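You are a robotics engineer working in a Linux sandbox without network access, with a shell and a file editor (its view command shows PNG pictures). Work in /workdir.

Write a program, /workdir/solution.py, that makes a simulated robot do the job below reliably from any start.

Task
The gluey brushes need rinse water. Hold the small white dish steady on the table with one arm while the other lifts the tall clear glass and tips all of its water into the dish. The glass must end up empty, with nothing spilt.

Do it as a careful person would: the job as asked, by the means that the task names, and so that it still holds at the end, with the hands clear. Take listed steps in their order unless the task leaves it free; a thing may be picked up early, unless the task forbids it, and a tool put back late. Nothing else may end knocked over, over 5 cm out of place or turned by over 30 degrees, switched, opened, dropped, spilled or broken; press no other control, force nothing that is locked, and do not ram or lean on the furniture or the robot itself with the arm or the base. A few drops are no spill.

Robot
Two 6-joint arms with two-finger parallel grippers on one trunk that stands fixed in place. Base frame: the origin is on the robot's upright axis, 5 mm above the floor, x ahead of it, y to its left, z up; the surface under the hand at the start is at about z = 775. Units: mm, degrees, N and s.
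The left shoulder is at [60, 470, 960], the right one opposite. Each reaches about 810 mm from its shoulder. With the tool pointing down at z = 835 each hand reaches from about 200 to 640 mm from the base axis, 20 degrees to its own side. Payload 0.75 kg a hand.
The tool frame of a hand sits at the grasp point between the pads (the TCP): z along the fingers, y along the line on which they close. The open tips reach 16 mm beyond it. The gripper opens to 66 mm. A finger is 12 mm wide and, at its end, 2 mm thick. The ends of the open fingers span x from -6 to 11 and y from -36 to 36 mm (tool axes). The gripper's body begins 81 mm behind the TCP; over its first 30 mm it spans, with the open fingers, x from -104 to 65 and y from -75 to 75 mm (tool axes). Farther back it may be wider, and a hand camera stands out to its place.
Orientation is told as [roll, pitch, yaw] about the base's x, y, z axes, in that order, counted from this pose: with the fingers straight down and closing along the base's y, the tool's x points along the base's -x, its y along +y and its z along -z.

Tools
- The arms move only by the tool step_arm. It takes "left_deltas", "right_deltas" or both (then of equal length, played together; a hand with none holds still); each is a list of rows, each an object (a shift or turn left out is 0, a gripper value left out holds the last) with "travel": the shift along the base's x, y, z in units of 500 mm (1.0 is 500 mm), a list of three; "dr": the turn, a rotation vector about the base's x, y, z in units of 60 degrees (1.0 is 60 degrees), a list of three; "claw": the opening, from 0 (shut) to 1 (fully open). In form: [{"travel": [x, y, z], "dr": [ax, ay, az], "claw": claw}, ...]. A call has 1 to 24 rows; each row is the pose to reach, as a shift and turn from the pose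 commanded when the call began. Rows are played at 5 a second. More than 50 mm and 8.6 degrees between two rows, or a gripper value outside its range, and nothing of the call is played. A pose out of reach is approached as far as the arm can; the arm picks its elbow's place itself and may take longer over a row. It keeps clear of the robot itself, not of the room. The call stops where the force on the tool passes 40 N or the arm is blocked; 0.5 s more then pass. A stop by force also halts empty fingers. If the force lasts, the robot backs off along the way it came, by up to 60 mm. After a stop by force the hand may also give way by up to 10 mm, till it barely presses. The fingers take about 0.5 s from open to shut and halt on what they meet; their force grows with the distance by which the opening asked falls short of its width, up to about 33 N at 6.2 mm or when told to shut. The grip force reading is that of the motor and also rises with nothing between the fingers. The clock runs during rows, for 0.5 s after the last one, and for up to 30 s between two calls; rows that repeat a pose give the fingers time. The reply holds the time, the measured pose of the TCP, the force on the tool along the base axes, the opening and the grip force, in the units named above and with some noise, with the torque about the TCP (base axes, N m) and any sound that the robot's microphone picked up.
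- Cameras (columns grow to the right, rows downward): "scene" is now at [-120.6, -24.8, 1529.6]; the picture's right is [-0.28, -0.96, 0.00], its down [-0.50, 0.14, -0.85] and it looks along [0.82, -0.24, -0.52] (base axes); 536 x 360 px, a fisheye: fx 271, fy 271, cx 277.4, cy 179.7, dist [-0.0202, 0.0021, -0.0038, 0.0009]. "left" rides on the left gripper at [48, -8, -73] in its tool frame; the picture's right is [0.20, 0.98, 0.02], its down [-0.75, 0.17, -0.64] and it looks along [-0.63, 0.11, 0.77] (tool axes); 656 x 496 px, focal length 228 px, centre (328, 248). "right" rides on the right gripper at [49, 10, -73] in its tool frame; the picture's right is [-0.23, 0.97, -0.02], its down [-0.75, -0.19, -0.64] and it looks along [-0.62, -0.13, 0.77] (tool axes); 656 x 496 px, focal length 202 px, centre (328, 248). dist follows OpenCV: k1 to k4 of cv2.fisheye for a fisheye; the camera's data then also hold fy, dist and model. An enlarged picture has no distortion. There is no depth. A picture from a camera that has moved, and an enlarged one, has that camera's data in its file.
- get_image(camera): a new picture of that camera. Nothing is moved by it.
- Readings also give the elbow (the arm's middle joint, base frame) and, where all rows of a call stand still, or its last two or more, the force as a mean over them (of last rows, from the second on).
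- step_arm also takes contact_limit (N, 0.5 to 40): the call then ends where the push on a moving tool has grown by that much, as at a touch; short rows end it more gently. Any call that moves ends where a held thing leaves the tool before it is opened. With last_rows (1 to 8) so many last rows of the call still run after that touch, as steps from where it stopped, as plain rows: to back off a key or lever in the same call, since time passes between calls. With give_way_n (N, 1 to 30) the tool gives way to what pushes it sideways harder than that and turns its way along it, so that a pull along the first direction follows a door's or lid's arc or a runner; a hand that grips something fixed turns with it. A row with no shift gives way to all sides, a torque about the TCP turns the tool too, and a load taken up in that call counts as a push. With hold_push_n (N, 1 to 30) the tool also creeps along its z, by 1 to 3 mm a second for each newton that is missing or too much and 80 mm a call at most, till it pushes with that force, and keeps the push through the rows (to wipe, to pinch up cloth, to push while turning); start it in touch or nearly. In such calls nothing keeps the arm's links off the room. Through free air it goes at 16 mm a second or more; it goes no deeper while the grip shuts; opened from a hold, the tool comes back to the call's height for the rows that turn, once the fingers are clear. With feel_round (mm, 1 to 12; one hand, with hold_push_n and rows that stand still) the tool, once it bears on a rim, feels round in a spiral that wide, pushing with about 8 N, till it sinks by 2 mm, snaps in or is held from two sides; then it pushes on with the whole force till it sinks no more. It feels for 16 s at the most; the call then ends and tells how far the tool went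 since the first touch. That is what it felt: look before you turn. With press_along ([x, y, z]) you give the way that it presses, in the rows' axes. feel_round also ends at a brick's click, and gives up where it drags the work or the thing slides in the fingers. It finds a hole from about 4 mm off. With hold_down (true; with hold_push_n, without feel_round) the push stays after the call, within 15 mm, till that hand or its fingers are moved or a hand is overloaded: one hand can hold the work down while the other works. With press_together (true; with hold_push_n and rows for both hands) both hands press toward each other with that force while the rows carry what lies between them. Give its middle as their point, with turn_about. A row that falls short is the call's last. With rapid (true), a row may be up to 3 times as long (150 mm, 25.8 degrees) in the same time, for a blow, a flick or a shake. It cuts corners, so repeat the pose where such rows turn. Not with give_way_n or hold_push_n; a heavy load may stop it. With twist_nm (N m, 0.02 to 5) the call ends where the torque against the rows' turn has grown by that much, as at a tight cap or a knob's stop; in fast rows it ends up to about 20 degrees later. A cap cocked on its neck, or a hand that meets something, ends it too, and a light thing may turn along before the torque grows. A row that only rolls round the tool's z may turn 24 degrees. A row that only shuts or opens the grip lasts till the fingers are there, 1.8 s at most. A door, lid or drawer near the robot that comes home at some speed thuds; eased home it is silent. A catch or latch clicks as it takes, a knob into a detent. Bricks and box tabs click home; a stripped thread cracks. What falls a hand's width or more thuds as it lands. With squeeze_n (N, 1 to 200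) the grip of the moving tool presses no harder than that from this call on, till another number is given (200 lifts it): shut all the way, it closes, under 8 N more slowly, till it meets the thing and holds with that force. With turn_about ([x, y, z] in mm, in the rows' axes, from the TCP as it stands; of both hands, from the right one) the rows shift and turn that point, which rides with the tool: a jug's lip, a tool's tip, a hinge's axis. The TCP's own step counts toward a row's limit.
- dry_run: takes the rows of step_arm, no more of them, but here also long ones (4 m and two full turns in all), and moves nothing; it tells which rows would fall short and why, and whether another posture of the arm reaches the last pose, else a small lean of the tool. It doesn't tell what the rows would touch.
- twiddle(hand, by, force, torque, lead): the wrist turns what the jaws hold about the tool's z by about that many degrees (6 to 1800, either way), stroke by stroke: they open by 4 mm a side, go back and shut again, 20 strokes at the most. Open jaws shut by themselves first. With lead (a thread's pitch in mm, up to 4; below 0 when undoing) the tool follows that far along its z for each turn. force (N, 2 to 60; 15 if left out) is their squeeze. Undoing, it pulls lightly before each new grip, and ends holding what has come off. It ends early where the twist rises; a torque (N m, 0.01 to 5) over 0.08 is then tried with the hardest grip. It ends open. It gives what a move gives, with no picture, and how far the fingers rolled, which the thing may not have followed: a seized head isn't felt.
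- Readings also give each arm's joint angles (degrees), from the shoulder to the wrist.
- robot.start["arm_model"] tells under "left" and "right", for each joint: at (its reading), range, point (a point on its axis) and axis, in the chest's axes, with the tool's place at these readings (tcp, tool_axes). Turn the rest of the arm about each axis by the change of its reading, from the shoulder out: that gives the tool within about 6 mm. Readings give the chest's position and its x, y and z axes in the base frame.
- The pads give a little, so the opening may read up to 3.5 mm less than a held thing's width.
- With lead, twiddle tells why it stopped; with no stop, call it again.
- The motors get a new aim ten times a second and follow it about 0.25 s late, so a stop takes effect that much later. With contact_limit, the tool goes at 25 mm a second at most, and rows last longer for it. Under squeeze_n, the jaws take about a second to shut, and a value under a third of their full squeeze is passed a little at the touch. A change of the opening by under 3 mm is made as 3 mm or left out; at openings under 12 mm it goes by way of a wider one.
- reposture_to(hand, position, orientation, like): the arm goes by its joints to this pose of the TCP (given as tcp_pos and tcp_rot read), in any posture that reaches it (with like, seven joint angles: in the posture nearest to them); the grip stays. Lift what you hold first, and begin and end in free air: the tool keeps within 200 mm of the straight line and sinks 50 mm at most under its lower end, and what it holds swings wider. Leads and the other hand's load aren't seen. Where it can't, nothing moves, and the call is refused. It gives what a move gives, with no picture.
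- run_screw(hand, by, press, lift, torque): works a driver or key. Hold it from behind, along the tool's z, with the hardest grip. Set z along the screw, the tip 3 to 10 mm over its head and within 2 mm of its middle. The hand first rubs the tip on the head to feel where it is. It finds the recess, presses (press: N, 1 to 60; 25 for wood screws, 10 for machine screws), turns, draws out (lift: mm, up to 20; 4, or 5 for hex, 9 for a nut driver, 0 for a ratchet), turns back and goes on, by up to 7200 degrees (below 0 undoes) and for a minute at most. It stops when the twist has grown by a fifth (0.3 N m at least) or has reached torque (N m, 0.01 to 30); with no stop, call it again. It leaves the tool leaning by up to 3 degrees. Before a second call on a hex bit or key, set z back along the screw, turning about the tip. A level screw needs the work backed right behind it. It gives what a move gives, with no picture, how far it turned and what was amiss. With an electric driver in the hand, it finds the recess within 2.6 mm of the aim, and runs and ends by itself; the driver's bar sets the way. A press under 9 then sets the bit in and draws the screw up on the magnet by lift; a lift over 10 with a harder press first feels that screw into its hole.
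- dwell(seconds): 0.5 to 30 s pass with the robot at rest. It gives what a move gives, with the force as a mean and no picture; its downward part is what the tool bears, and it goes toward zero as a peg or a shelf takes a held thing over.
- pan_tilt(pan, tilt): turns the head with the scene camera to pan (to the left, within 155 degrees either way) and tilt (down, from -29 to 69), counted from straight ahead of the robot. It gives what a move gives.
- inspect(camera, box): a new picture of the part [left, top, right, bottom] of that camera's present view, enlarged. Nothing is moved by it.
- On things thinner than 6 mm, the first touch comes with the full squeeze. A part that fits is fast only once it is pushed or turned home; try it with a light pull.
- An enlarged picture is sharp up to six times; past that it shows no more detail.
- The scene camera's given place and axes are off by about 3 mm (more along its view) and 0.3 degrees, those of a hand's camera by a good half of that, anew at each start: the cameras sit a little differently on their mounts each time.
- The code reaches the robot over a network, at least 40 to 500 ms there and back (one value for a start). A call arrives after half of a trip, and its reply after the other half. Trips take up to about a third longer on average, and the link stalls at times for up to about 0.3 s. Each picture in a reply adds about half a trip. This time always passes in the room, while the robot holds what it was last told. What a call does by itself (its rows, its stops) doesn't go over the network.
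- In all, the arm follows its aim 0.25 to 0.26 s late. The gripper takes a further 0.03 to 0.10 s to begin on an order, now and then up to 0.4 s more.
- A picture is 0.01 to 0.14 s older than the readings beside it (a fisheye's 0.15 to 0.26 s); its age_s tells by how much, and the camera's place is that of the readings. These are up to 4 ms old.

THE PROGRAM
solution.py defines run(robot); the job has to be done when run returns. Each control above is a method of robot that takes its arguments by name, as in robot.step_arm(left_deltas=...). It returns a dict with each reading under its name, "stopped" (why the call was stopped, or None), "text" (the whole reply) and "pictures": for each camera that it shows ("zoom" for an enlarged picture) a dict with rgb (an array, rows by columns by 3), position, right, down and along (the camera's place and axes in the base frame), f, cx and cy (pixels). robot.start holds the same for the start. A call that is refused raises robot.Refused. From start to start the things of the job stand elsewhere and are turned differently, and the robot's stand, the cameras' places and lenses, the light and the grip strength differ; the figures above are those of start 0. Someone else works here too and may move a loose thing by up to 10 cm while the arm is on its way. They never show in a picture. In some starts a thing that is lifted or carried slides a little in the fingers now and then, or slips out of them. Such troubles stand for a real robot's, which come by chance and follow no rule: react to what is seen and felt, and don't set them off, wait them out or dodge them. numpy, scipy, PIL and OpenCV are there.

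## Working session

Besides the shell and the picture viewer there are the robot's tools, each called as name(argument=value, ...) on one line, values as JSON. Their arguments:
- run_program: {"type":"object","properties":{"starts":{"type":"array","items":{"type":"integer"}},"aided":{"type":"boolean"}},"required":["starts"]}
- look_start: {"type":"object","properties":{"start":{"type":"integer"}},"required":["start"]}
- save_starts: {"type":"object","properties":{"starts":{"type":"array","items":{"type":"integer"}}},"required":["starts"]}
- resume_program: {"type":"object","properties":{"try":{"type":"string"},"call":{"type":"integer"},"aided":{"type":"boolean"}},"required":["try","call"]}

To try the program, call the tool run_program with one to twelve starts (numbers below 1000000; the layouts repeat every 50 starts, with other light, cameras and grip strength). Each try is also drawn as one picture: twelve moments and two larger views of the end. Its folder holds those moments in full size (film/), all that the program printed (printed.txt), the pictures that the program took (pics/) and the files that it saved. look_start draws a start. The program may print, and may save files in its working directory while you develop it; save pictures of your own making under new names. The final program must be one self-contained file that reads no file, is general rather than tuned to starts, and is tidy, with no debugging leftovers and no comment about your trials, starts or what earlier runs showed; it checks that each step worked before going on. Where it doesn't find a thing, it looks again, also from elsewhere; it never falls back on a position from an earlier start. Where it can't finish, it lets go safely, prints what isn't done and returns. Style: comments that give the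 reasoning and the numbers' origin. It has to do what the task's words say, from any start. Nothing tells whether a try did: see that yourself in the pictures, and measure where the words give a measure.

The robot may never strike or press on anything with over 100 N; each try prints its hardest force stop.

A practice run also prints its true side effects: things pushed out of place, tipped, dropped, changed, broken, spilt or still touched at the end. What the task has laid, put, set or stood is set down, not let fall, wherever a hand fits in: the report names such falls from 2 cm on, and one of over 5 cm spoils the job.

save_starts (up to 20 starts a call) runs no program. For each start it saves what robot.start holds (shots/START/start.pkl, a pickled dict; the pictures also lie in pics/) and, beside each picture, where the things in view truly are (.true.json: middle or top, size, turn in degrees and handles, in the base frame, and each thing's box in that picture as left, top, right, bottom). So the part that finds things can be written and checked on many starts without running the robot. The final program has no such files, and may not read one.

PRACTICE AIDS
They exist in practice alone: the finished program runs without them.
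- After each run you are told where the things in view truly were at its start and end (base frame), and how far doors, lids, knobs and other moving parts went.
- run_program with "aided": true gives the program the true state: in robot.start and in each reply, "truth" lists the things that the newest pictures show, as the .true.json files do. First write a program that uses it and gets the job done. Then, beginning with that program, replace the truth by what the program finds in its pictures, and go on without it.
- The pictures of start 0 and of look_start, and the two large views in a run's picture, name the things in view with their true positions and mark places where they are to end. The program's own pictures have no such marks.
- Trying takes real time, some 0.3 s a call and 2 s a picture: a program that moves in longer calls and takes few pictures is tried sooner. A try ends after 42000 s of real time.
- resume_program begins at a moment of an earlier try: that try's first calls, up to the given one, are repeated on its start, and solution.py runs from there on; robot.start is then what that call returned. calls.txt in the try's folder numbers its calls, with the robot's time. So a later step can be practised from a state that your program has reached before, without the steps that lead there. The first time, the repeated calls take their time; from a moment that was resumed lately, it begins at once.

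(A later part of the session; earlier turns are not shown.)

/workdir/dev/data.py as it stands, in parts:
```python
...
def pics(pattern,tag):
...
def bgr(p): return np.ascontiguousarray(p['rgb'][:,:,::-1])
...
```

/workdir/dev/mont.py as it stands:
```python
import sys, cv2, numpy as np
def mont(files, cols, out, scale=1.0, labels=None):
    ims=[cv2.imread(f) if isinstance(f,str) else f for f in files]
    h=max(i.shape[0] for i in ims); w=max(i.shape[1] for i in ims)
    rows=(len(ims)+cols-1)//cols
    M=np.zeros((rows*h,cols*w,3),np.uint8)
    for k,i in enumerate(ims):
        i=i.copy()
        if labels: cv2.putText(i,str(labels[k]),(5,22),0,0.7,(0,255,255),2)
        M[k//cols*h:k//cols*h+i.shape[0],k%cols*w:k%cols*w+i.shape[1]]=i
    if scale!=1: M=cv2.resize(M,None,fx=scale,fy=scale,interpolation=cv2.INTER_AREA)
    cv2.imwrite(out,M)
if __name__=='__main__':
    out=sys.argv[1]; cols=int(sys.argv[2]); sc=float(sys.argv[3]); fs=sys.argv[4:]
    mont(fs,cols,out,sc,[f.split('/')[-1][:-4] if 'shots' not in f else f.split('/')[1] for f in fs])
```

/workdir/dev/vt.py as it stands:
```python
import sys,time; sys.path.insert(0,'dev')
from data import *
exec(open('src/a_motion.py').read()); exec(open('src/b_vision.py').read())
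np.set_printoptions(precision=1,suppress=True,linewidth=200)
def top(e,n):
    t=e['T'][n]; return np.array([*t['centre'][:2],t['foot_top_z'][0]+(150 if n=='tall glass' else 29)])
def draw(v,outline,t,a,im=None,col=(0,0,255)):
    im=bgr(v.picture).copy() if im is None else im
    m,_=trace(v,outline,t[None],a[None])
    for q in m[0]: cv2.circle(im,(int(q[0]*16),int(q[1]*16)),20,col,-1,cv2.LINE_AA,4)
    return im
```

```bash
cd /workdir && cat src/c_job.py; cat dev/tail.py dev/build.sh
```

```text
GRASP_HEIGHT = 80.0
GRASP_PITCH = 10.0
STAND_OFF = 66.0
CARRY_HEIGHT = 45.0
LIP_HEIGHT = 41.0
WRIST_HEIGHT = 140.0
LIP_SHORT = 16.0
POUR_REACH = 720.0
PINCH_RADIUS, WALL_LEAN, SIDE_LEAN = 43.0, 20.0, 32.0


def block(*spans):
    grids = [np.linspace(low, high, int((high - low) // 10) + 2) for low, high in spans]
    return np.stack(np.meshgrid(*grids), axis=-1).reshape(-1, 3)


def hand_shape(opening):
    parts = [block((-22, 22), (-75, 75), (-111, -81)), block((-104, 65), (-22, 22), (-125, -78)),
             block((-28, 28), (-28, 28), (-230, -125))]
    for back in range(0, 100, 10):
        growth = min(back / 65, 1)
        finger = block((-6 - 16 * growth, 6 + 16 * growth), (0, 2 + 30 * growth), (16 - back, 16 - back))
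        parts += [(finger + [0, opening / 2, 0]) * [1, side, 1] for side in (1, -1)]
    return np.vstack(parts)


def tube(top, radius, height):
    return top + np.vstack([ring(radius, 24, -depth) for depth in np.arange(0, height + 1, 10)])


def placed(shape, poses):
    return np.vstack([place + shape @ axes.T for place, axes in poses])


def gap(points, others):
    return min(cKDTree(others).query(points, distance_upper_bound=60)[0].min(), 60)


def level(v):
    return v * [1, 1, 0]


class Job:
    def __init__(self, robot):
        self.robot = robot
        self.state = dict(robot.start)
        self.left, self.right = Arm(self, "left"), Arm(self, "right")
        self.left_rest = self.left.shoulder + 440 * heading(5) + 90 * UP, tool_axes(5, GRASP_PITCH)
        self.right_rest = self.right.shoulder + 280 * heading(5) + 90 * UP, tool_axes(5, 70, 45)
        self.table = 775.0
        self.scene = self.dish = self.glass = self.held = None
        self.drawn_by = np.zeros(3)

    def call(self, name, **arguments):
        reply = getattr(self.robot, name)(**arguments)
        self.state.update(reply)
        return reply

    def look(self, camera):
        return View(self.call("get_image", camera=camera)["pictures"][camera])

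    def face(self, pan):
        self.call("pan_tilt", pan=pan, tilt=52)
        self.scene = self.look("scene")

    def close_up(self, point, half):
        size = np.array(self.scene.grey.shape[::-1])
        reach = min(half * self.scene.picture["f"] / np.linalg.norm(point - self.scene.position), size.min() / 2)
        middle = np.clip(self.scene.project(point), reach, size - reach)
        box = [int(edge) for edge in (*(middle - reach), *(middle + reach))]
        return View(self.call("inspect", camera="scene", box=box)["pictures"]["zoom"])

    def glass_near(self, guess):
        view = self.close_up(guess - 60 * UP, 110)
        top, _, score = fit(view, GLASS_FROM_ABOVE, guess, UP, 10, 0)
        return top if score > 0.4 and abs(top[2] - guess[2]) < 35 else None

    def dish_near(self, guess):
        view = self.close_up(guess, 90)
        top, _, score = fit(view, DISH, guess, UP, np.array([10, 10, 0.5]), 0)
        return top if score > 0.35 and abs(top[2] - guess[2]) < 15 else None

    def find(self, name, outline, height, confirm):
        for pan in (0, 25, -25):
            if self.scene is None or abs(self.state["head pan, tilt"][0] - pan) > 1:
                self.face(pan)
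            guesses = []
            for side in (180, -180):
                middle = np.array([410, side + 8 * pan, self.table + height])
                guesses += scan(self.close_up(middle - height / 2 * UP, 270), outline, middle, 260)
            for _, guess in sorted(guesses, key=lambda scored: -scored[0])[:3]:
                top = confirm(guess)
                if top is not None:
                    return top
        raise Trouble(f"the {name} was not found")

    def survey(self):
        self.glass = self.find("glass", glass_outline, GLASS_HEIGHT, self.glass_near)
        self.table = self.glass[2] - GLASS_HEIGHT

    def plan_pinch(self):
        away = (self.dish - self.left.shoulder)[:2]
        draw = np.array([0, max(0, -away[1] - np.sqrt(max(POUR_REACH**2 - away[0]**2, 0))), 0])
        opposite = azimuth(away + draw[:2]) - 90
        shape, glass = hand_shape(26), tube(self.glass, GLASS_RADIUS, GLASS_HEIGHT)
        for side in opposite + np.array([-12, -5, -20, 2, -28, 10, -36]):
            axes = tool_axes(side + 180, 90 - WALL_LEAN, 90) @ turn("y", SIDE_LEAN)
            pinch = self.dish + PINCH_RADIUS * heading(side)
            viewpoint = pinch + 40 * UP - 48 * unit(level(axes[:, 0]))
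            poses = [(place, axes) for place in (viewpoint + 50 * UP, viewpoint, pinch + 30 * UP,
                                                 pinch - 8 * UP, pinch + draw)]
            if gap(placed(shape, poses), glass) > 15 and self.right.reaches(poses):
                return side, axes, viewpoint, draw
        raise Trouble("the right hand has no way to the dish")

    def dish_from_hand(self, guess, axis, spread):
        top, axis, score = fit(self.look("right"), DISH, guess, axis, spread, 3)
        if score < 0.35 or np.linalg.norm(top - guess) > 3.5 * spread or angle_between(axis, UP) > 12:
            raise Trouble("the dish is not where it was")
        return top, axis

    def hold_dish(self):
        arm = self.right
        self.survey()
        self.dish = self.find("dish", dish_outline, DISH_HEIGHT, self.dish_near)
        side, axes, viewpoint, draw = self.plan_pinch()
        arm.sweep(viewpoint + 50 * UP, axes, claw=0.4)
        arm.move(viewpoint, axes)
        top, axis = self.dish_from_hand(self.dish, UP, 10)
        skew = swing(UP, axis)
        to_rim = skew @ (PINCH_RADIUS * heading(side) + 6 * heading(side + 90) + 2 * UP)
        arm.move(top + to_rim + 28 * UP, skew @ axes, within=3)
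        top, _ = self.dish_from_hand(top, axis, 3)
        arm.move(top + to_rim, skew @ axes, speed=40, within=3)
        arm.grip(0, rows=7, squeeze_n=8)
        if not 2 < arm.reading("opening") < 10:
            raise Trouble("the fingers missed the dish's rim")
        if draw.any():
            arm.move(arm.pose()[0] + draw, speed=40, within=5)
            self.drawn_by = self.drawn_by + draw
        arm.touch_down(1.5)
        self.dish = self.dish_near(self.dish + draw)
        if self.dish is None:
            raise Trouble("the held dish is not in view")

    def plan_grasp(self, obstacles):
        grasp = self.glass - (GLASS_HEIGHT - GRASP_HEIGHT) * UP
        shape = hand_shape(66)
        for needed in (35, 20):
            for yaw in azimuth(grasp - self.left.shoulder) + np.array([0, -10, -20, 10, -30, 20, -40, -50, -60, -70]):
                back = grasp - (STAND_OFF + 8) * heading(yaw)
                aside = 15 * heading(yaw + 90)
                places = (back + 150 * UP, back + 70 * UP, back - 8 * UP + aside, back - 8 * UP - aside, grasp)
                poses = [(place, tool_axes(yaw, GRASP_PITCH)) for place in places]
                if gap(placed(shape, poses), obstacles) > needed and self.left.reaches(poses):
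                    return yaw
        raise Trouble("the left hand has no way to the glass")

    def obstacles(self):
        return np.vstack([placed(hand_shape(5), [self.right.pose()]), tube(self.dish, 45, 0)])

    def glass_from_hand(self, guess, axis, spread):
        top, seen, score = fit(self.look("left"), GLASS_FROM_SIDE, guess, axis, spread, 3)
        if score < 0.25 or np.linalg.norm((top - guess) / spread) > 4:
            raise Trouble("the left hand's camera has lost the glass")
        return top, seen

    def take_glass(self):
        arm = self.left
        yaw = self.plan_grasp(self.obstacles())
        axes = tool_axes(yaw, GRASP_PITCH)
        to_stand_off = (GRASP_HEIGHT - GLASS_HEIGHT) * UP - STAND_OFF * heading(yaw)
        arm.sweep(self.glass + to_stand_off + 150 * UP, axes, claw=1)
        seen = self.glass_near(self.glass)
        if seen is None or np.linalg.norm(seen - self.glass) > 12:
            raise Trouble("the glass is not where it was")
        arm.move(self.glass + to_stand_off + 15 * UP, axes)
        top, axis = self.glass_from_hand(self.glass, UP, 12)
        for _ in range(4):
            skew = swing(UP, axis)
            arm.move(top + skew @ to_stand_off + 3 * UP, skew @ axes, speed=60)
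            top, axis = self.glass_from_hand(top, axis, 4)
            grasp = top - (GLASS_HEIGHT - GRASP_HEIGHT) * axis
            if abs((grasp - arm.pose()[0]) @ axes[:, 1]) < 2:
                break
        axes = skew @ axes
        arm.move(grasp, axes, speed=40)
        self.stand = top, axis, axes
        self.close_on_glass(top, axis)

    def close_on_glass(self, top, axis):
        self.left.grip(0, squeeze_n=200)
        self.check_grip()
        self.note_hold(*self.glass_from_hand(top, axis, 5))
        self.offset = self.glass - self.rim()[0]

    def check_grip(self):
        if not 54 < self.left.reading("opening") < 65:
            raise Trouble("the glass is not between the fingers")

    def note_hold(self, top, axis):
        place, axes = self.left.pose()
        self.held = axes.T @ (top - place), axes.T @ axis

    def rim(self, pose=None):
        place, axes = pose or self.left.pose()
        return place + axes @ self.held[0], axes @ self.held[1]

    def check_hold(self):
        self.check_grip()
        top, axis = self.rim()
        self.note_hold(*self.glass_from_hand(top, axis, np.array([5, 5, 18])))

    def pour_pose(self, roll):
        yaw, pitch = azimuth(self.dish - self.left.shoulder), GRASP_PITCH
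        heel_room = np.interp(roll, [55, 80], [CARRY_HEIGHT, 22])
        for _ in range(4):
            top, axis = self.rim((self.offset, tool_axes(yaw, pitch, max(roll, 60))))
            lip = top + GLASS_RADIUS * unit(axis * axis[2] - UP)
            place = self.dish - LIP_SHORT * unit(level(axis)) - lip
            top, axis = self.rim((self.offset, tool_axes(yaw, pitch, roll)))
            lip_height = max(LIP_HEIGHT, heel_room + GLASS_HEIGHT * axis[2])
            place[2] = self.table + lip_height + GLASS_RADIUS * np.hypot(*axis[:2]) - top[2]
            yaw = azimuth(place - self.left.shoulder)
            pitch = np.degrees(np.arcsin((self.table + WRIST_HEIGHT - place[2] - self.offset[2]) / HAND))
        return place, tool_axes(yaw, pitch, roll)

    def carry(self, place, axes):
        arm = self.left
        place0, axes0 = arm.pose()
        arc = azimuth(place - arm.shoulder) - azimuth(place0 - arm.shoulder)
        unturned = turn("z", -arc) @ (place - arm.shoulder)
        spin = Rotation.from_matrix(turn("z", -arc) @ axes @ axes0.T).as_rotvec()

        def at(u, bulge):
            waist = turn("z", u * arc + bulge * np.sin(np.pi * u))
            return (arm.shoulder + waist @ ((1 - u) * (place0 - arm.shoulder) + u * unturned),
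                    waist @ Rotation.from_rotvec(u * spin).as_matrix() @ axes0)

        shape = np.vstack([hand_shape(60), (tube(self.rim()[0], GLASS_RADIUS, GLASS_HEIGHT) - place0) @ axes0])
        others = placed(hand_shape(5), [self.right.pose()]) - self.offset
        bulge = max(range(0, 25, 6), key=lambda bulge: min(
            gap(placed(shape, [at(u, bulge) for u in np.linspace(0.1, 0.9, 9)]), others), 40) - bulge / 10)
        legs = int(np.linalg.norm(place - place0) // 120) + 1
        for leg in range(legs):
            arm.follow([at((leg + u) / legs, bulge) for u in eased(1.6)])
            self.check_hold()

    def sight_rim(self):
        top, axis = self.rim()
        seen, seen_axis, score = fit(self.close_up(top + self.offset - 20 * UP, 100), RIM,
                                     top + self.offset, axis, 10, 4)
        if score < 0.3:
            raise Trouble("the glass's mouth is not in view")
        self.offset = seen - top
        lip = seen + GLASS_RADIUS * unit(seen_axis * seen_axis[2] - UP)
        miss = level(lip - self.dish) + LIP_SHORT * unit(level(seen_axis))
        return angle_between(seen_axis, UP), np.linalg.norm(miss)

    def roll_to(self, roll, rate):
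        start = self.roll
        place0, _ = self.left.pose()
        astray = place0 - self.pour_pose(start)[0]
        poses = []
        for u in eased(max(abs(roll - start) / rate, np.linalg.norm(astray) / 40)):
            place, axes = self.pour_pose(start + u * (roll - start))
            poses.append((place + max(0, 1 - 2 * u) * astray, axes))
        self.roll = roll
        self.left.follow(poses)
        self.check_grip()

    def pour(self):
        arm = self.left
        for _ in range(3):
            arm.move(arm.pose()[0] + CARRY_HEIGHT * UP, self.stand[2], speed=50, within=8)
            self.check_hold()
            if self.held[0] @ self.held[1] > GLASS_HEIGHT - GRASP_HEIGHT - 14:
                break
            self.set_down()
            top, axis = self.rim()
            arm.move(top - (GLASS_HEIGHT - GRASP_HEIGHT) * axis, speed=30)
            self.close_on_glass(top, axis)
        self.carry(*self.pour_pose(0))
        self.roll = 0
        self.sight_rim()
        self.roll_to(45, 25)
        tilt, miss = self.sight_rim()
        for _ in range(4):
            self.roll_to(self.roll + 68 - tilt, 15)
            tilt, miss = self.sight_rim()
            if miss < 5:
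                break
        for goal, rate in ((79, 5), (84, 2), (88, 1), (92, 1), (98, 3)):
            self.roll_to(self.roll + goal - tilt, rate)
            self.look("right")
            tilt, miss = self.sight_rim()
        self.roll_to(self.roll + 110 - tilt, 6)
        self.call("dwell", seconds=3)
        self.look("right")
        self.roll_to(60, 25)
        self.roll_to(0, 30)
        self.check_hold()

    def standing_pose(self, height):
        top, axis, axes = self.stand
        axes = swing(axes @ self.held[1], axis) @ axes
        return top - axes @ self.held[0] + height * UP, axes

    def set_down(self):
        self.left.move(*self.standing_pose(8), speed=40)
        self.left.touch_down(3)
        self.left.grip(1)

    def put_back(self):
        arm = self.left
        self.carry(*self.standing_pose(CARRY_HEIGHT))
        self.set_down()
        self.held = None
        place, axes = arm.pose()
        back = place - (STAND_OFF + 4) * unit(level(axes[:, 2]))
        arm.move(back + 15 * UP, axes, speed=50)
        arm.move(back + 150 * UP, axes)
        arm.sweep(*self.left_rest)

    def release_dish(self):
        arm = self.right
        if np.linalg.norm(self.drawn_by) > 25:
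            arm.move(arm.pose()[0] - self.drawn_by, speed=20)
            arm.touch_down(1.5)
        arm.grip(0.4)
        arm.move(arm.pose()[0] + 70 * UP, speed=60, within=15)
        arm.sweep(*self.right_rest)

    def do(self):
        self.left.jump(*self.left_rest)
        self.right.jump(*self.right_rest)
        for _ in range(3):
            try:
                self.hold_dish()
                break
            except Trouble as trouble:
                print(trouble)
                self.release_dish()
        self.take_glass()
        self.pour()
        self.put_back()
        self.release_dish()
        self.glass_near(self.glass)
        self.dish_near(self.dish - self.drawn_by)


def run(robot):
    Job(robot).do()


# ---------------- dev logging ----------------
import pickle as _pk, sys as _sys, traceback as _tb
_LOG=[]; _TR={}; _ST={}
def _where():
    f=_sys._getframe(2); n=[]
    while f:
        if f.f_code.co_filename.endswith('solution.py') and not f.f_code.co_name.startswith(('_','<')) and f.f_code.co_name not in('call','run','do','play','follow','look'): n.append(f.f_code.co_name)
        f=f.f_back
    return '/'.join(n[::-1])
class _Spy:
    def __init__(s,r): s._r=r; s.start=r.start; s.Refused=r.Refused; s._n=0
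    def __getattr__(s,name):
        def _f(**k):
            r=getattr(s._r,name)(**k); s._n+=1
            for t in r.get('truth',[]) or []:
                if t['name'] in('tall glass','small dish'): _TR[t['name']]=dict(t,at=s._n)
            _ST.update({a:b for a,b in r.items() if a not in('pictures','truth','text')})
            _LOG.append(dict(call=name,n=s._n,tag=_where(),T=dict(_TR),state=dict(_ST),pictures=r.get('pictures'),text=r['text'],stopped=r.get('stopped')))
            return r
        return _f
_fit=fit
def fit(view,stages,top,axis,*a,**k):
    r=_fit(view,stages,top,axis,*a,**k)
    kind=next(n for n,v in globals().items() if v is stages)
    _LOG.append(dict(call='fit',tag=_where(),kind=kind,picture=view.picture,guess=(top,axis,*a),result=r,T=dict(_TR),state=dict(_ST))); return r
_follow=Arm.follow
def _fol(s,poses,**k):
    a=s.joints_for(*s.pose()); _follow(s,poses,**k); e=s.joints_for(*s.pose())
    _LOG.append(dict(call='move',tag=_where(),side=s.side,start=a,goal=s.joints_for(*poses[-1]),end=e,command=s.command,miss=s.pose()[0]-poses[-1][0],T=dict(_TR),state=dict(_ST)))
Arm.follow=_fol
def _tinit(s,*a): Exception.__init__(s,*a); _LOG.append(dict(call='trouble',tag=_where(),text=str(a),state=dict(_ST),T=dict(_TR)))
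Trouble.__init__=_tinit
_run=run
def run(robot):
    try: _run(_Spy(robot))
    except Exception as e: print('CRASH',repr(e),[(f.name,f.lineno) for f in _tb.extract_tb(e.__traceback__)][2:])
    finally: _pk.dump(_LOG,open('log.pkl','wb'))
cd /workdir; cat src/a_motion.py src/b_vision.py src/c_job.py dev/tail.py > solution.py; python3 -c "exec(open('solution.py').read())"
```

```bash
cd /workdir && cat dev/log.py dev/fits.py dev/data.py; python3 dev/log.py 010_start0 pour | head -80; ls runs/010_start0 runs/010_start0/film
```

```text
import pickle,sys,numpy as np
from scipy.spatial.transform import Rotation as Rot
np.set_printoptions(precision=1,suppress=True,linewidth=200)
L=pickle.load(open('/workdir/runs/'+sys.argv[1]+'/log.pkl','rb'))
flt=sys.argv[2] if len(sys.argv)>2 else ''
def v(x,p=0): return '['+' '.join(f'{a:.{p}f}' for a in x)+']'
def tr(e,n):
    t=e['T'].get(n); return f"{n[6].upper()}{v(t['centre'][:2])} z{t['foot_top_z'][0]:.0f} t{t['tilt']:.0f}" if t else ''
n=0
for e in L:
    n=e.get('n',n); s=e['state']
    if not any(f in e['tag'] for f in flt.split(',')): continue
    h='right' if 'dish' in e['tag'] else 'left'; T=tr(e,'small dish' if h=='right' else 'tall glass')
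    tag='/'.join(e['tag'].split('/')[-2:]); pre=f"{n} {s['time']:.0f}s {tag}"
    if e['call']=='move': print(pre,'miss',v(e['miss']),'lag',v((e['end']-e['command'])[:3],1),'F',v(s[h+'_ft_force']),s[h+"_opening"],s[h+"_gripper_force"],T)
    elif e['call']=='fit':
        t,a,sc=e['result'][:3]; g=e['guess']; x=''
        if e['kind']=='GLASS_FROM_SIDE':
            A=Rot.from_euler('xyz',s['left_tcp_rot'],degrees=True).as_matrix()@np.diag([-1,1,-1]); x='inhand'+v(A.T@(t-s['left_tcp_pos']),1)+v(np.degrees(A.T@a)[1:],1)
        print(pre,'FIT',f'{sc:.2f}',v(t),'d',v(t-g[0],1),f'tilt {np.degrees(np.arccos(a[2])):.1f}',x,T)
    elif e['call']=='trouble': print(pre,'TROUBLE',e['text'])
    elif e['stopped'] or 'out of reach' in e['text']: print(pre,'STOP',e['stopped'],[l for l in e['text'].split('\n') if 'reach' in l])
    elif e['tag'].endswith(('grip','touch_down')): print(pre,v(s[h+'_tcp_pos'],1),'F',v(s[h+'_ft_force']),s[h+"_opening"],s[h+"_gripper_force"],T)
exec(open('/workdir/dev/vt.py').read())
# usage: fits.py runpattern tagfilter cols scale [slice]
ims=[];lab=[]
for d in sorted(glob.glob('runs/'+sys.argv[1])):
    E=[e for e in pickle.load(open(d+'/log.pkl','rb')) if e['call']=='fit' and any(f in e['tag'] for f in sys.argv[2].split(','))]
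    if len(sys.argv)>5: E=eval('E['+sys.argv[5]+']')
    for e in E:
        o=globals()[e['kind']][0][0]; o=(lambda eye:[ring(31,20)]) if o is rim_outline else o
        ims.append(draw(View(e['picture']),o,*e['result'][:2])); lab.append(d.split('start')[1]+' '+e['tag'].split('/')[-2]+f" {e['result'][2]:.2f}")
mont(ims,int(sys.argv[3]),'dev/m1.png',float(sys.argv[4]),lab)
import pickle,glob,sys,cv2,numpy as np
sys.path.insert(0,'/workdir/dev')
from mont import mont
def pics(pattern,tag):
    out=[]
    for d in sorted(glob.glob('/workdir/runs/'+pattern)):
        try: L=pickle.load(open(d+'/log.pkl','rb'))
        except Exception: continue
        for e in L:
            if e.get('tag')==tag and e.get('pictures'):
                out.append((d.split('/')[-1],list(e['pictures'].values())[0],e))
    return out
def bgr(p): return np.ascontiguousarray(p['rgb'][:,:,::-1])
if __name__=='__main__':
    P=[x for t in sys.argv[4:] for x in pics(sys.argv[1],t)]
    mont([bgr(p) for _,p,_ in P],int(sys.argv[2]),'/workdir/dev/m1.png',float(sys.argv[3]),[n+' '+e['tag'] for n,_,e in P])
31 45s pour/move miss [-1 1 -8] lag [-0.1 2.9 -0.1] F [7 -10 -18] 60.4 33.0 L[409 120] z811 t1
32 47s pour/move miss [-1 -0 -1] lag [-0.0 2.8 -0.1] F [8 -10 -18] 60.4 33.3 L[409 118] z818 t1
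33 47s check_hold/glass_from_hand FIT 0.42 [392 111 977] d [-0.5 1.2 -3.2] tilt 4.6 inhand[-62.1 -4.3 -10.9][-1.1 -12.1] L[409 118] z818 t1
34 50s pour/carry miss [-4 -0 -5] lag [0.1 0.5 1.0] F [-10 12 4] 60.4 32.9 L[430 42] z815 t2
35 50s check_hold/glass_from_hand FIT 0.43 [413 36 977] d [0.4 -1.2 2.2] tilt 5.2 inhand[-64.4 -4.8 -9.9][-1.2 -11.2] L[430 42] z815 t2
36 53s pour/carry miss [-0 0 -1] lag [0.0 0.6 1.0] F [-10 16 4] 60.4 32.7 L[451 -38] z820 t5
37 53s check_hold/glass_from_hand FIT 0.36 [435 -41 991] d [3.9 -1.2 7.7] tilt 5.2 inhand[-72.2 -2.3 -7.1][-0.0 -8.9] L[451 -38] z820 t5
38 57s pour/carry miss [1 1 -2] lag [0.2 0.6 1.2] F [-13 21 3] 60.4 32.6 L[460 -121] z820 t7
39 57s check_hold/glass_from_hand FIT 0.33 [442 -119 991] d [-0.2 0.3 -1.7] tilt 7.6 inhand[-70.6 -2.3 -7.5][0.1 -9.0] L[460 -121] z820 t7
40 57s pour/sight_rim FIT 0.82 [458 -110 966] d [3.2 -4.8 -11.0] tilt 7.4  L[460 -121] z820 t7
41 61s pour/roll_to miss [1 2 -14] lag [0.0 3.9 -0.0] F [12 -18 -16] 60.4 33.0 L[463 -99] z807 t43
42 61s pour/sight_rim FIT 0.96 [417 -118 939] d [0.5 4.1 6.8] tilt 43.2  L[463 -99] z807 t43
43 65s pour/roll_to miss [-1 -1 -0] lag [0.1 0.8 1.0] F [-12 16 4] 60.4 32.9 L[461 -99] z797 t66
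44 65s pour/sight_rim FIT 0.95 [397 -127 896] d [-3.2 1.7 7.8] tilt 65.4  L[461 -99] z797 t66
45 67s pour/roll_to miss [0 1 -0] lag [-0.0 0.8 1.0] F [-12 20 3] 60.4 33.0 L[464 -99] z787 t69
46 67s pour/sight_rim FIT 0.95 [399 -129 882] d [-1.6 0.2 2.0] tilt 68.5  L[464 -99] z787 t69
47 71s pour/roll_to miss [0 0 -1] lag [0.1 0.9 0.9] F [-13 20 4] 60.4 33.2 L[466 -102] z777 t78
49 71s pour/sight_rim FIT 0.90 [400 -132 848] d [2.8 -0.4 -1.9] tilt 77.4  L[466 -102] z777 t78
50 77s pour/roll_to miss [-2 -0 -3] lag [0.1 4.0 0.9] F [2 -4 -13] 60.4 33.5 L[460 -108] z786 t84
52 77s pour/sight_rim FIT 0.77 [390 -135 843] d [-1.4 -0.4 1.9] tilt 83.8  L[460 -108] z786 t84
53 83s pour/roll_to miss [-0 0 -1] lag [-0.1 1.0 0.8] F [-5 8 3] 60.4 33.1 L[463 -110] z797 t88
55 83s pour/sight_rim FIT 0.72 [391 -135 845] d [-0.3 0.3 0.9] tilt 87.5  L[463 -110] z797 t88
56 90s pour/roll_to miss [1 1 -1] lag [0.0 0.9 0.8] F [-10 17 3] 60.4 33.0 L[462 -114] z801 t93
58 90s pour/sight_rim FIT 0.68 [390 -137 842] d [-0.1 -0.6 -0.4] tilt 92.9  L[462 -114] z801 t93
59 94s pour/roll_to miss [1 1 -1] lag [0.2 0.9 0.9] F [-9 15 3] 60.4 32.8 L[461 -118] z804 t97
61 94s pour/sight_rim FIT 0.65 [390 -139 843] d [1.3 -0.7 -1.0] tilt 96.4  L[461 -118] z804 t97
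62 99s pour/roll_to miss [-0 -0 5] lag [0.1 3.9 0.2] F [14 -19 -16] 60.4 33.5 L[448 -129] z810 t112
65 107s pour/roll_to miss [0 -1 0] lag [-0.1 3.9 0.0] F [15 -21 -14] 60.4 33.1 L[464 -101] z799 t58
66 111s pour/roll_to miss [0 0 -0] lag [-0.0 0.9 0.1] F [1 -4 0] 60.4 33.0 L[460 -109] z809 t5
67 111s check_hold/glass_from_hand FIT 0.32 [444 -111 979] d [0.1 0.2 1.0] tilt 4.8 inhand[-71.5 -2.1 -7.6][0.3 -8.8] L[460 -109] z809 t5
runs/010_start0:
calls.txt
film
film.png
log.pkl
pics
printed.txt
solution.py

runs/010_start0/film:
00_0s.png
01_7s.png
02_22s.png
03_34s.png
04_47s.png
05_61s.png
06_77s.png
07_90s.png
08_107s.png
09_120s.png
10_136s.png
11_149s.png
```

```bash
cd /workdir && python3 dev/fits.py '010*' sight_rim 4 0.7
```

```text
(no output)
```

View /workdir/dev/m1.png

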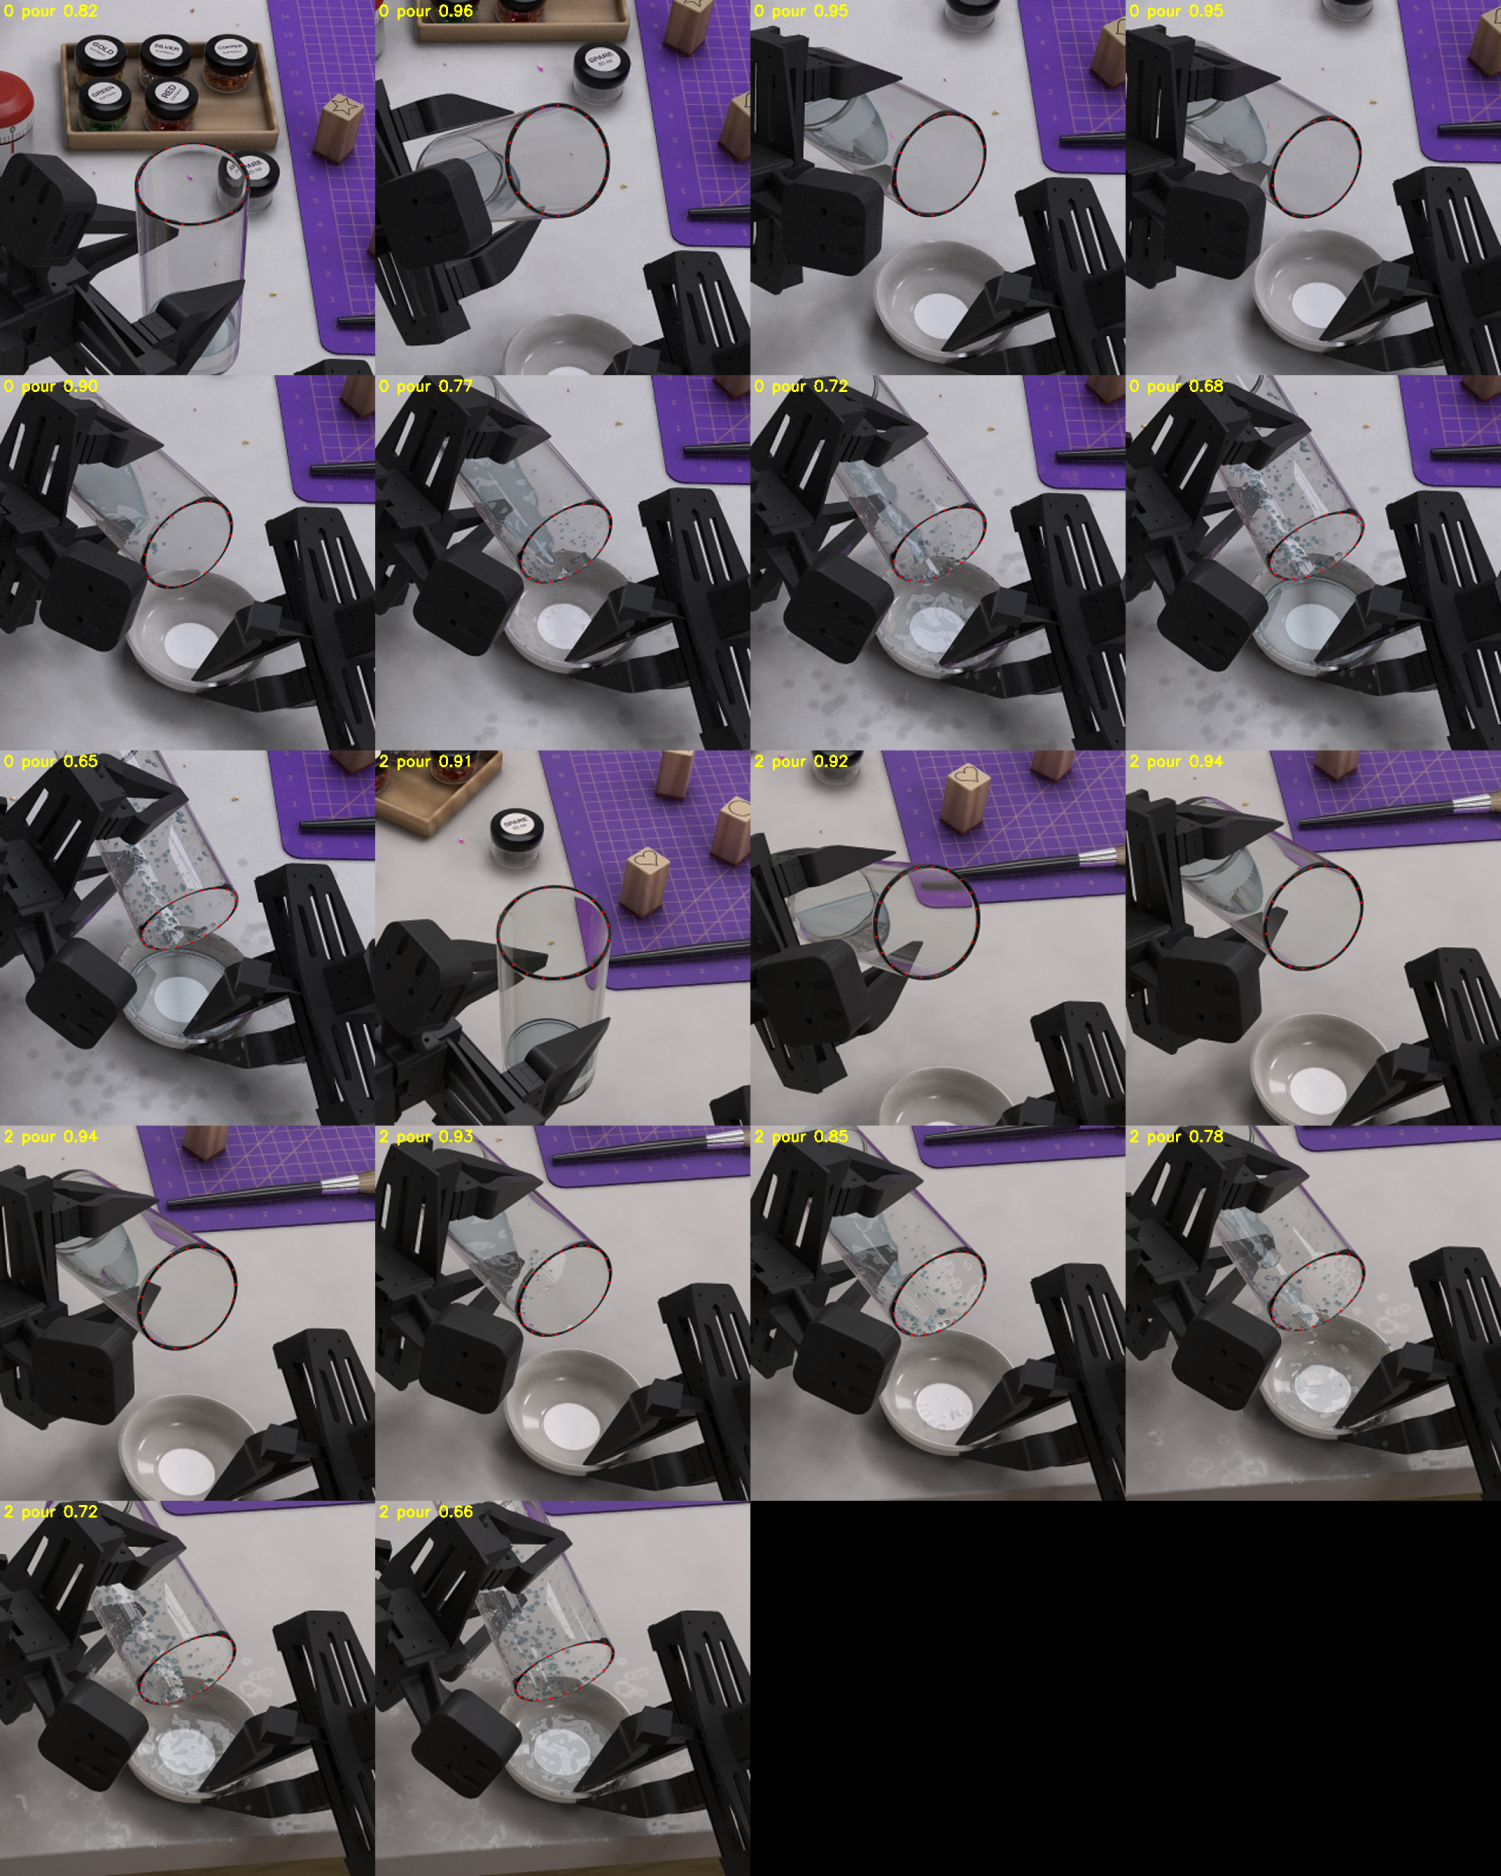

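```bash
cd /workdir && cat > dev/t6.py <<'E'
import sys; sys.path.insert(0,'/workdir/dev')
from data import *
P=pics(sys.argv[1],'pour')
ims=[cv2.resize(bgr(p)[20:380,120:560],None,fx=1.15,fy=1.15,interpolation=cv2.INTER_CUBIC) for _,p,e in P]
mont(ims,3,'/workdir/dev/m1.png',1,[n+f" {e['state']['time']:.0f}s t{e['T']['tall glass']['tilt']:.0f}" for n,_,e in P])
E
python3 dev/t6.py '010*'; python3 dev/log.py 010_start2 roll_to,sight_rim
```

```text
51 56s pour/sight_rim FIT 0.91 [454 -91 967] d [1.7 4.7 -7.8] tilt 13.9  L[466 -99] z815 t13
52 59s pour/roll_to miss [1 0 -7] lag [0.0 2.9 -0.1] F [8 -11 -10] 57.6 25.9 L[470 -100] z826 t52
53 59s pour/sight_rim FIT 0.92 [419 -120 945] d [2.7 6.3 -4.2] tilt 52.3  L[470 -100] z826 t52
54 62s pour/roll_to miss [-1 1 -8] lag [0.1 3.6 0.3] F [12 -17 -15] 57.6 25.6 L[465 -102] z831 t66
55 62s pour/sight_rim FIT 0.94 [403 -129 921] d [-0.7 1.0 4.1] tilt 66.0  L[465 -102] z831 t66
56 63s pour/roll_to miss [-0 -2 2] lag [0.1 1.1 0.6] F [-14 18 3] 57.6 25.6 L[467 -106] z835 t68
57 63s pour/sight_rim FIT 0.94 [404 -132 921] d [0.5 0.5 -0.5] tilt 68.0  L[467 -106] z835 t68
58 67s pour/roll_to miss [2 2 0] lag [-0.0 1.1 0.7] F [-13 18 2] 57.6 25.9 L[470 -102] z823 t79
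60 67s pour/sight_rim FIT 0.93 [407 -132 885] d [5.2 -0.6 -1.8] tilt 78.5  L[470 -102] z823 t79
61 71s pour/roll_to miss [0 1 1] lag [-0.0 1.0 1.1] F [-13 19 2] 57.6 26.1 L[465 -104] z819 t83
63 71s pour/sight_rim FIT 0.85 [399 -134 874] d [0.8 0.3 1.0] tilt 82.7  L[465 -104] z819 t83
65 78s pour/roll_to miss [1 1 1] lag [0.2 0.8 1.1] F [-8 15 3] 57.6 26.1 L[465 -108] z816 t87
67 78s pour/sight_rim FIT 0.78 [399 -136 860] d [1.4 -0.3 -0.4] tilt 86.9  L[465 -108] z816 t87
69 85s pour/roll_to miss [-1 -2 -1] lag [0.1 1.1 0.9] F [-6 8 3] 57.6 25.9 L[461 -114] z818 t92
71 85s pour/sight_rim FIT 0.72 [391 -139 857] d [-1.8 0.9 2.7] tilt 92.1  L[461 -114] z818 t92
72 88s pour/roll_to miss [-1 -1 1] lag [0.0 1.0 1.0] F [-11 14 6] 57.6 26.2 L[461 -119] z816 t99
74 88s pour/sight_rim FIT 0.66 [390 -140 857] d [-0.6 0.2 1.8] tilt 99.3  L[461 -119] z816 t99
75 91s pour/roll_to miss [-0 4 -5] lag [0.2 0.8 0.9] F [4 -5 1] 57.6 25.9 L[456 -122] z812 t108
78 98s pour/roll_to miss [3 -1 3] lag [0.0 3.8 0.2] F [15 -20 -13] 57.6 25.9 L[464 -107] z835 t66
79 102s pour/roll_to miss [-2 -2 -2] lag [-0.0 1.0 -0.0] F [2 -3 1] 57.6 26.5 L[457 -115] z823 t13
```

View /workdir/dev/m1.png

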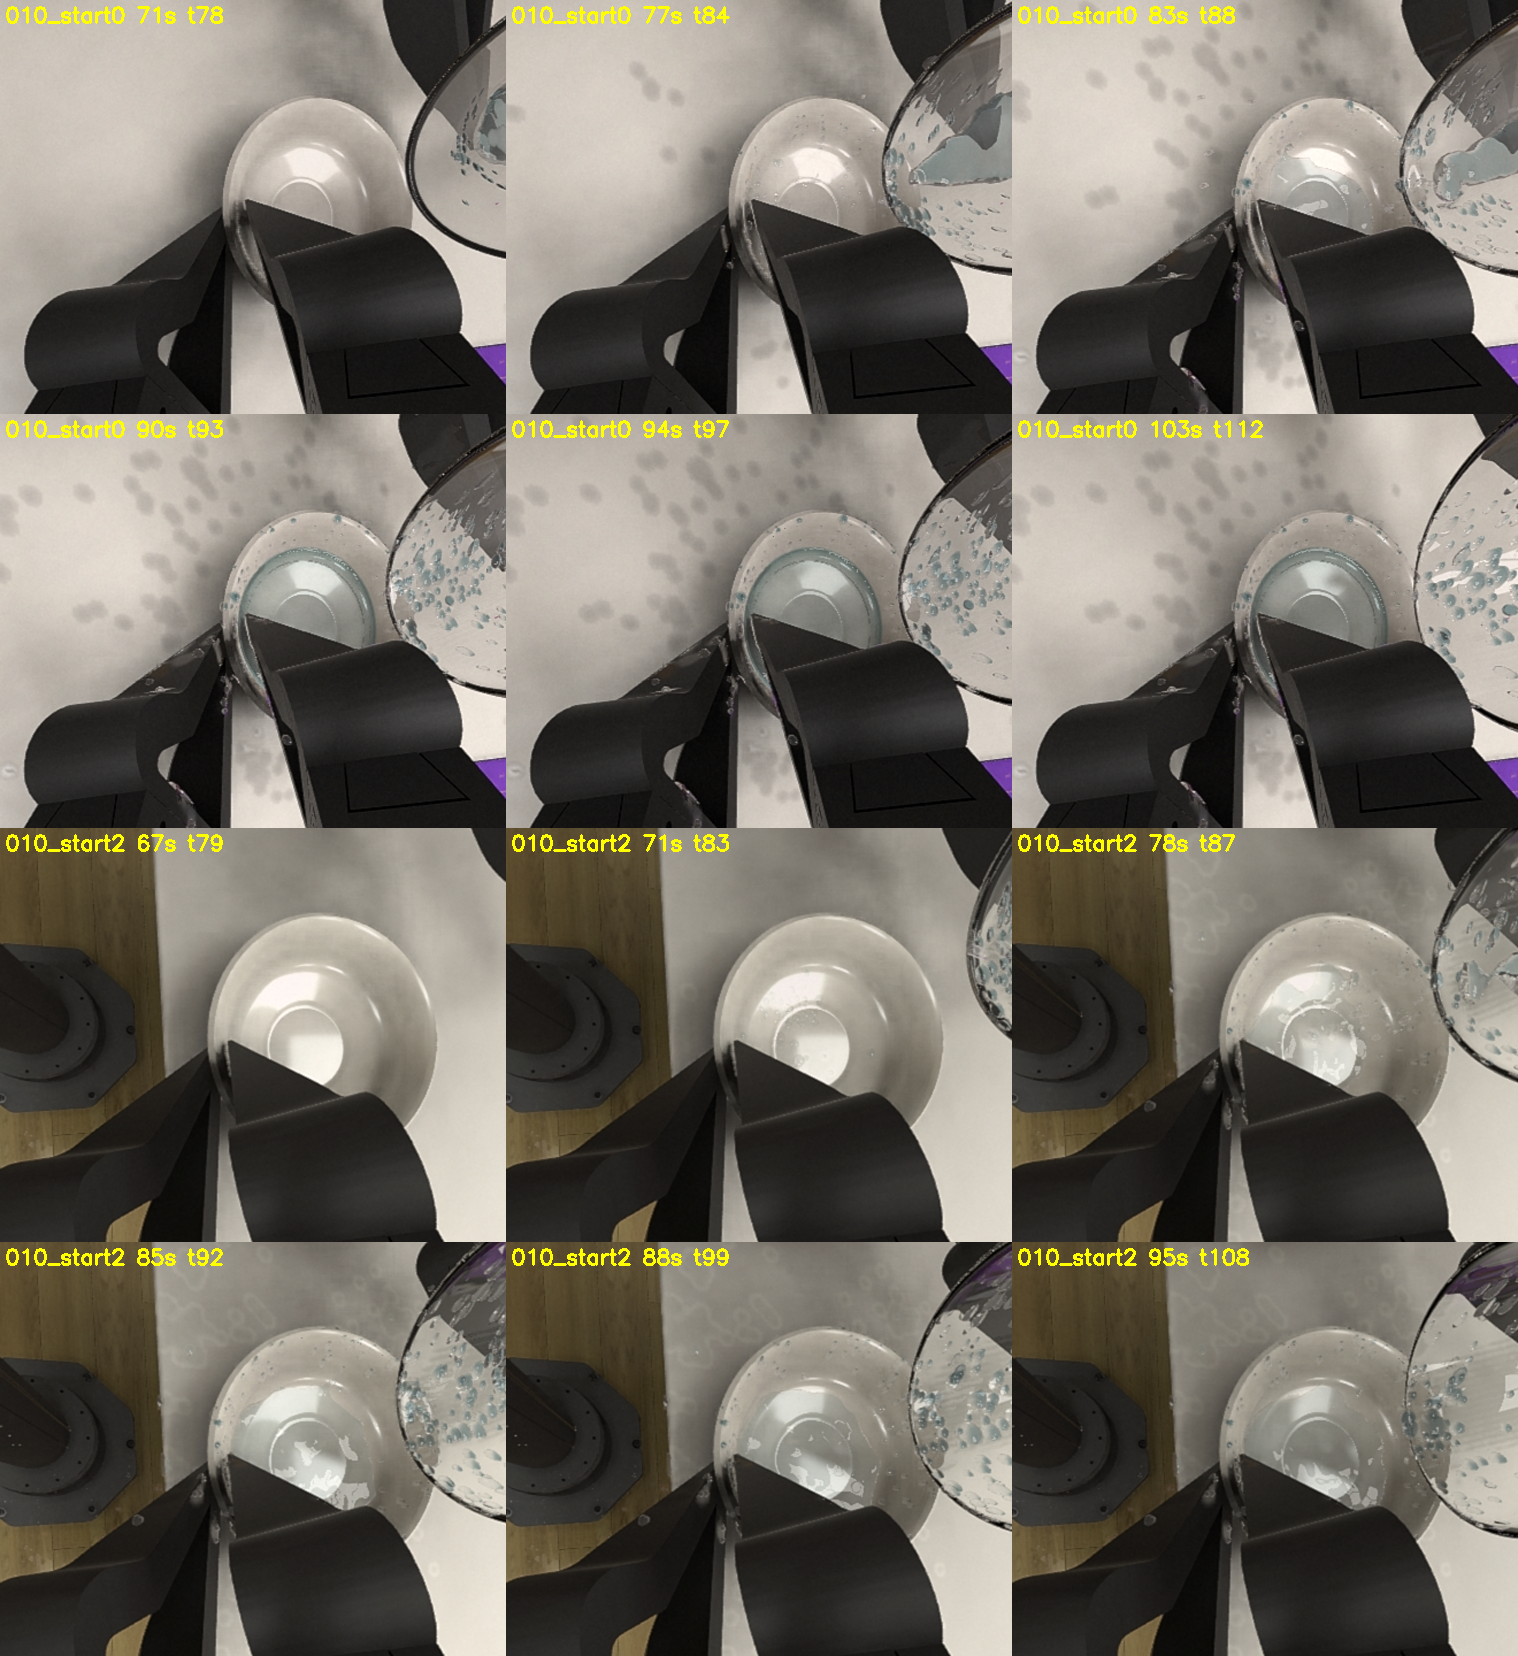

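```bash
cd /workdir && sed -n '1,6p;36,50p' runs/010_start0/calls.txt | cut -c1-150; python3 - <<'E'
import pickle
L=pickle.load(open('/workdir/runs/010_start0/log.pkl','rb'))
C=[e for e in L if 'n' in e]
print([(e['n'],e['call']) for e in C[38:50]])
print(C[55]['T']); print(C[55]['text'])
print(C[0]['state'].keys())
E
ls shots | head -50 | tr '\n' ' '
```

```text
1 3.3 s reposture_to
2 5.3 s reposture_to
3 6.9 s pan_tilt
4 7.2 s get_image
5 7.7 s inspect
6 8.5 s inspect
36 53.4 s step_arm
37 53.7 s get_image
38 56.8 s step_arm
39 57.1 s get_image
40 57.9 s inspect
41 61.3 s step_arm
42 61.6 s inspect
43 64.8 s step_arm
44 65.2 s inspect
45 67.2 s step_arm
46 67.5 s inspect
47 71.1 s step_arm
48 71.5 s get_image
49 72.0 s inspect
50 76.8 s step_arm
[(39, 'get_image'), (40, 'inspect'), (41, 'step_arm'), (42, 'inspect'), (43, 'step_arm'), (44, 'inspect'), (45, 'step_arm'), (46, 'inspect'), (47, 'step_arm'), (48, 'get_image'), (49, 'inspect'), (50, 'step_arm')]
{'tall glass': {'name': 'tall glass', 'centre': [462.0, -114.0, 850.0], 'size': [64.0, 62.0, 150.0], 'yaw': -66.0, 'tilt': 93, 'foot_top_z': [801.0, 898.0], 'at': 56}, 'small dish': {'name': 'small dish', 'centre': [377.0, -144.0, 790.0], 'size': [90.0, 88.0, 29.0], 'yaw': 77.0, 'tilt': 0, 'foot_top_z': [775.0, 804.0], 'at': 56}}
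time: 90.2
left_tcp_pos: [442.3, -122.3, 860.5]
left_tcp_rot: [72.4, 8.2, -149.5]
left_ft_force: [-10.3, 17.2, 3.2]
left_ft_torque: [0.0, 0.06, -0.07]
left_opening: 60.4
left_gripper_force: 33.0
left_joint angles: [57.3, 51.9, 0.0, 74.6, 1.2, -19.1, -99.8]
left_elbow: [207.0, 240.9, 1098.1]
right_tcp_pos: [338.7, -157.6, 796.3]
right_tcp_rot: [28.2, 27.7, -60.8]
right_ft_force: [-8.0, -6.4, 9.2]
right_ft_torque: [-0.24, -0.14, -0.08]
right_opening: 7.8
right_gripper_force: 5.4
right_joint angles: [39.5, 21.5, 0.0, 130.5, 108.9, 19.7, 3.2]
right_elbow: [187.9, -365.0, 1217.0]
left joints allow a turn about the tool's z of: [70.0, -270.0]
chest position: [0.0, -0.0, 960.0]
chest axes: [[1.0, 0.0, 0.0], [0.0, 1.0, 0.0], [0.0, 0.0, 1.0]]
head pan, tilt: [-0.1, 52.0]
dict_keys(['stopped', 'time', 'left_tcp_pos', 'left_tcp_rot', 'left_ft_force', 'left_ft_torque', 'left_opening', 'left_gripper_force', 'left_joint angles', 'left_elbow', 'right_tcp_pos', 'right_tcp_rot', 'right_ft_force', 'right_ft_torque', 'right_opening', 'right_gripper_force', 'right_joint angles', 'right_elbow', 'chest position', 'chest axes', 'head pan, tilt'])
0 1 10 11 12 13 14 15 16 17 18 19 2 20 21 22 23 24 25 26 27 28 29 3 30 31 32 33 34 35 36 37 38 39 4 5 6 7 8 9 
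```

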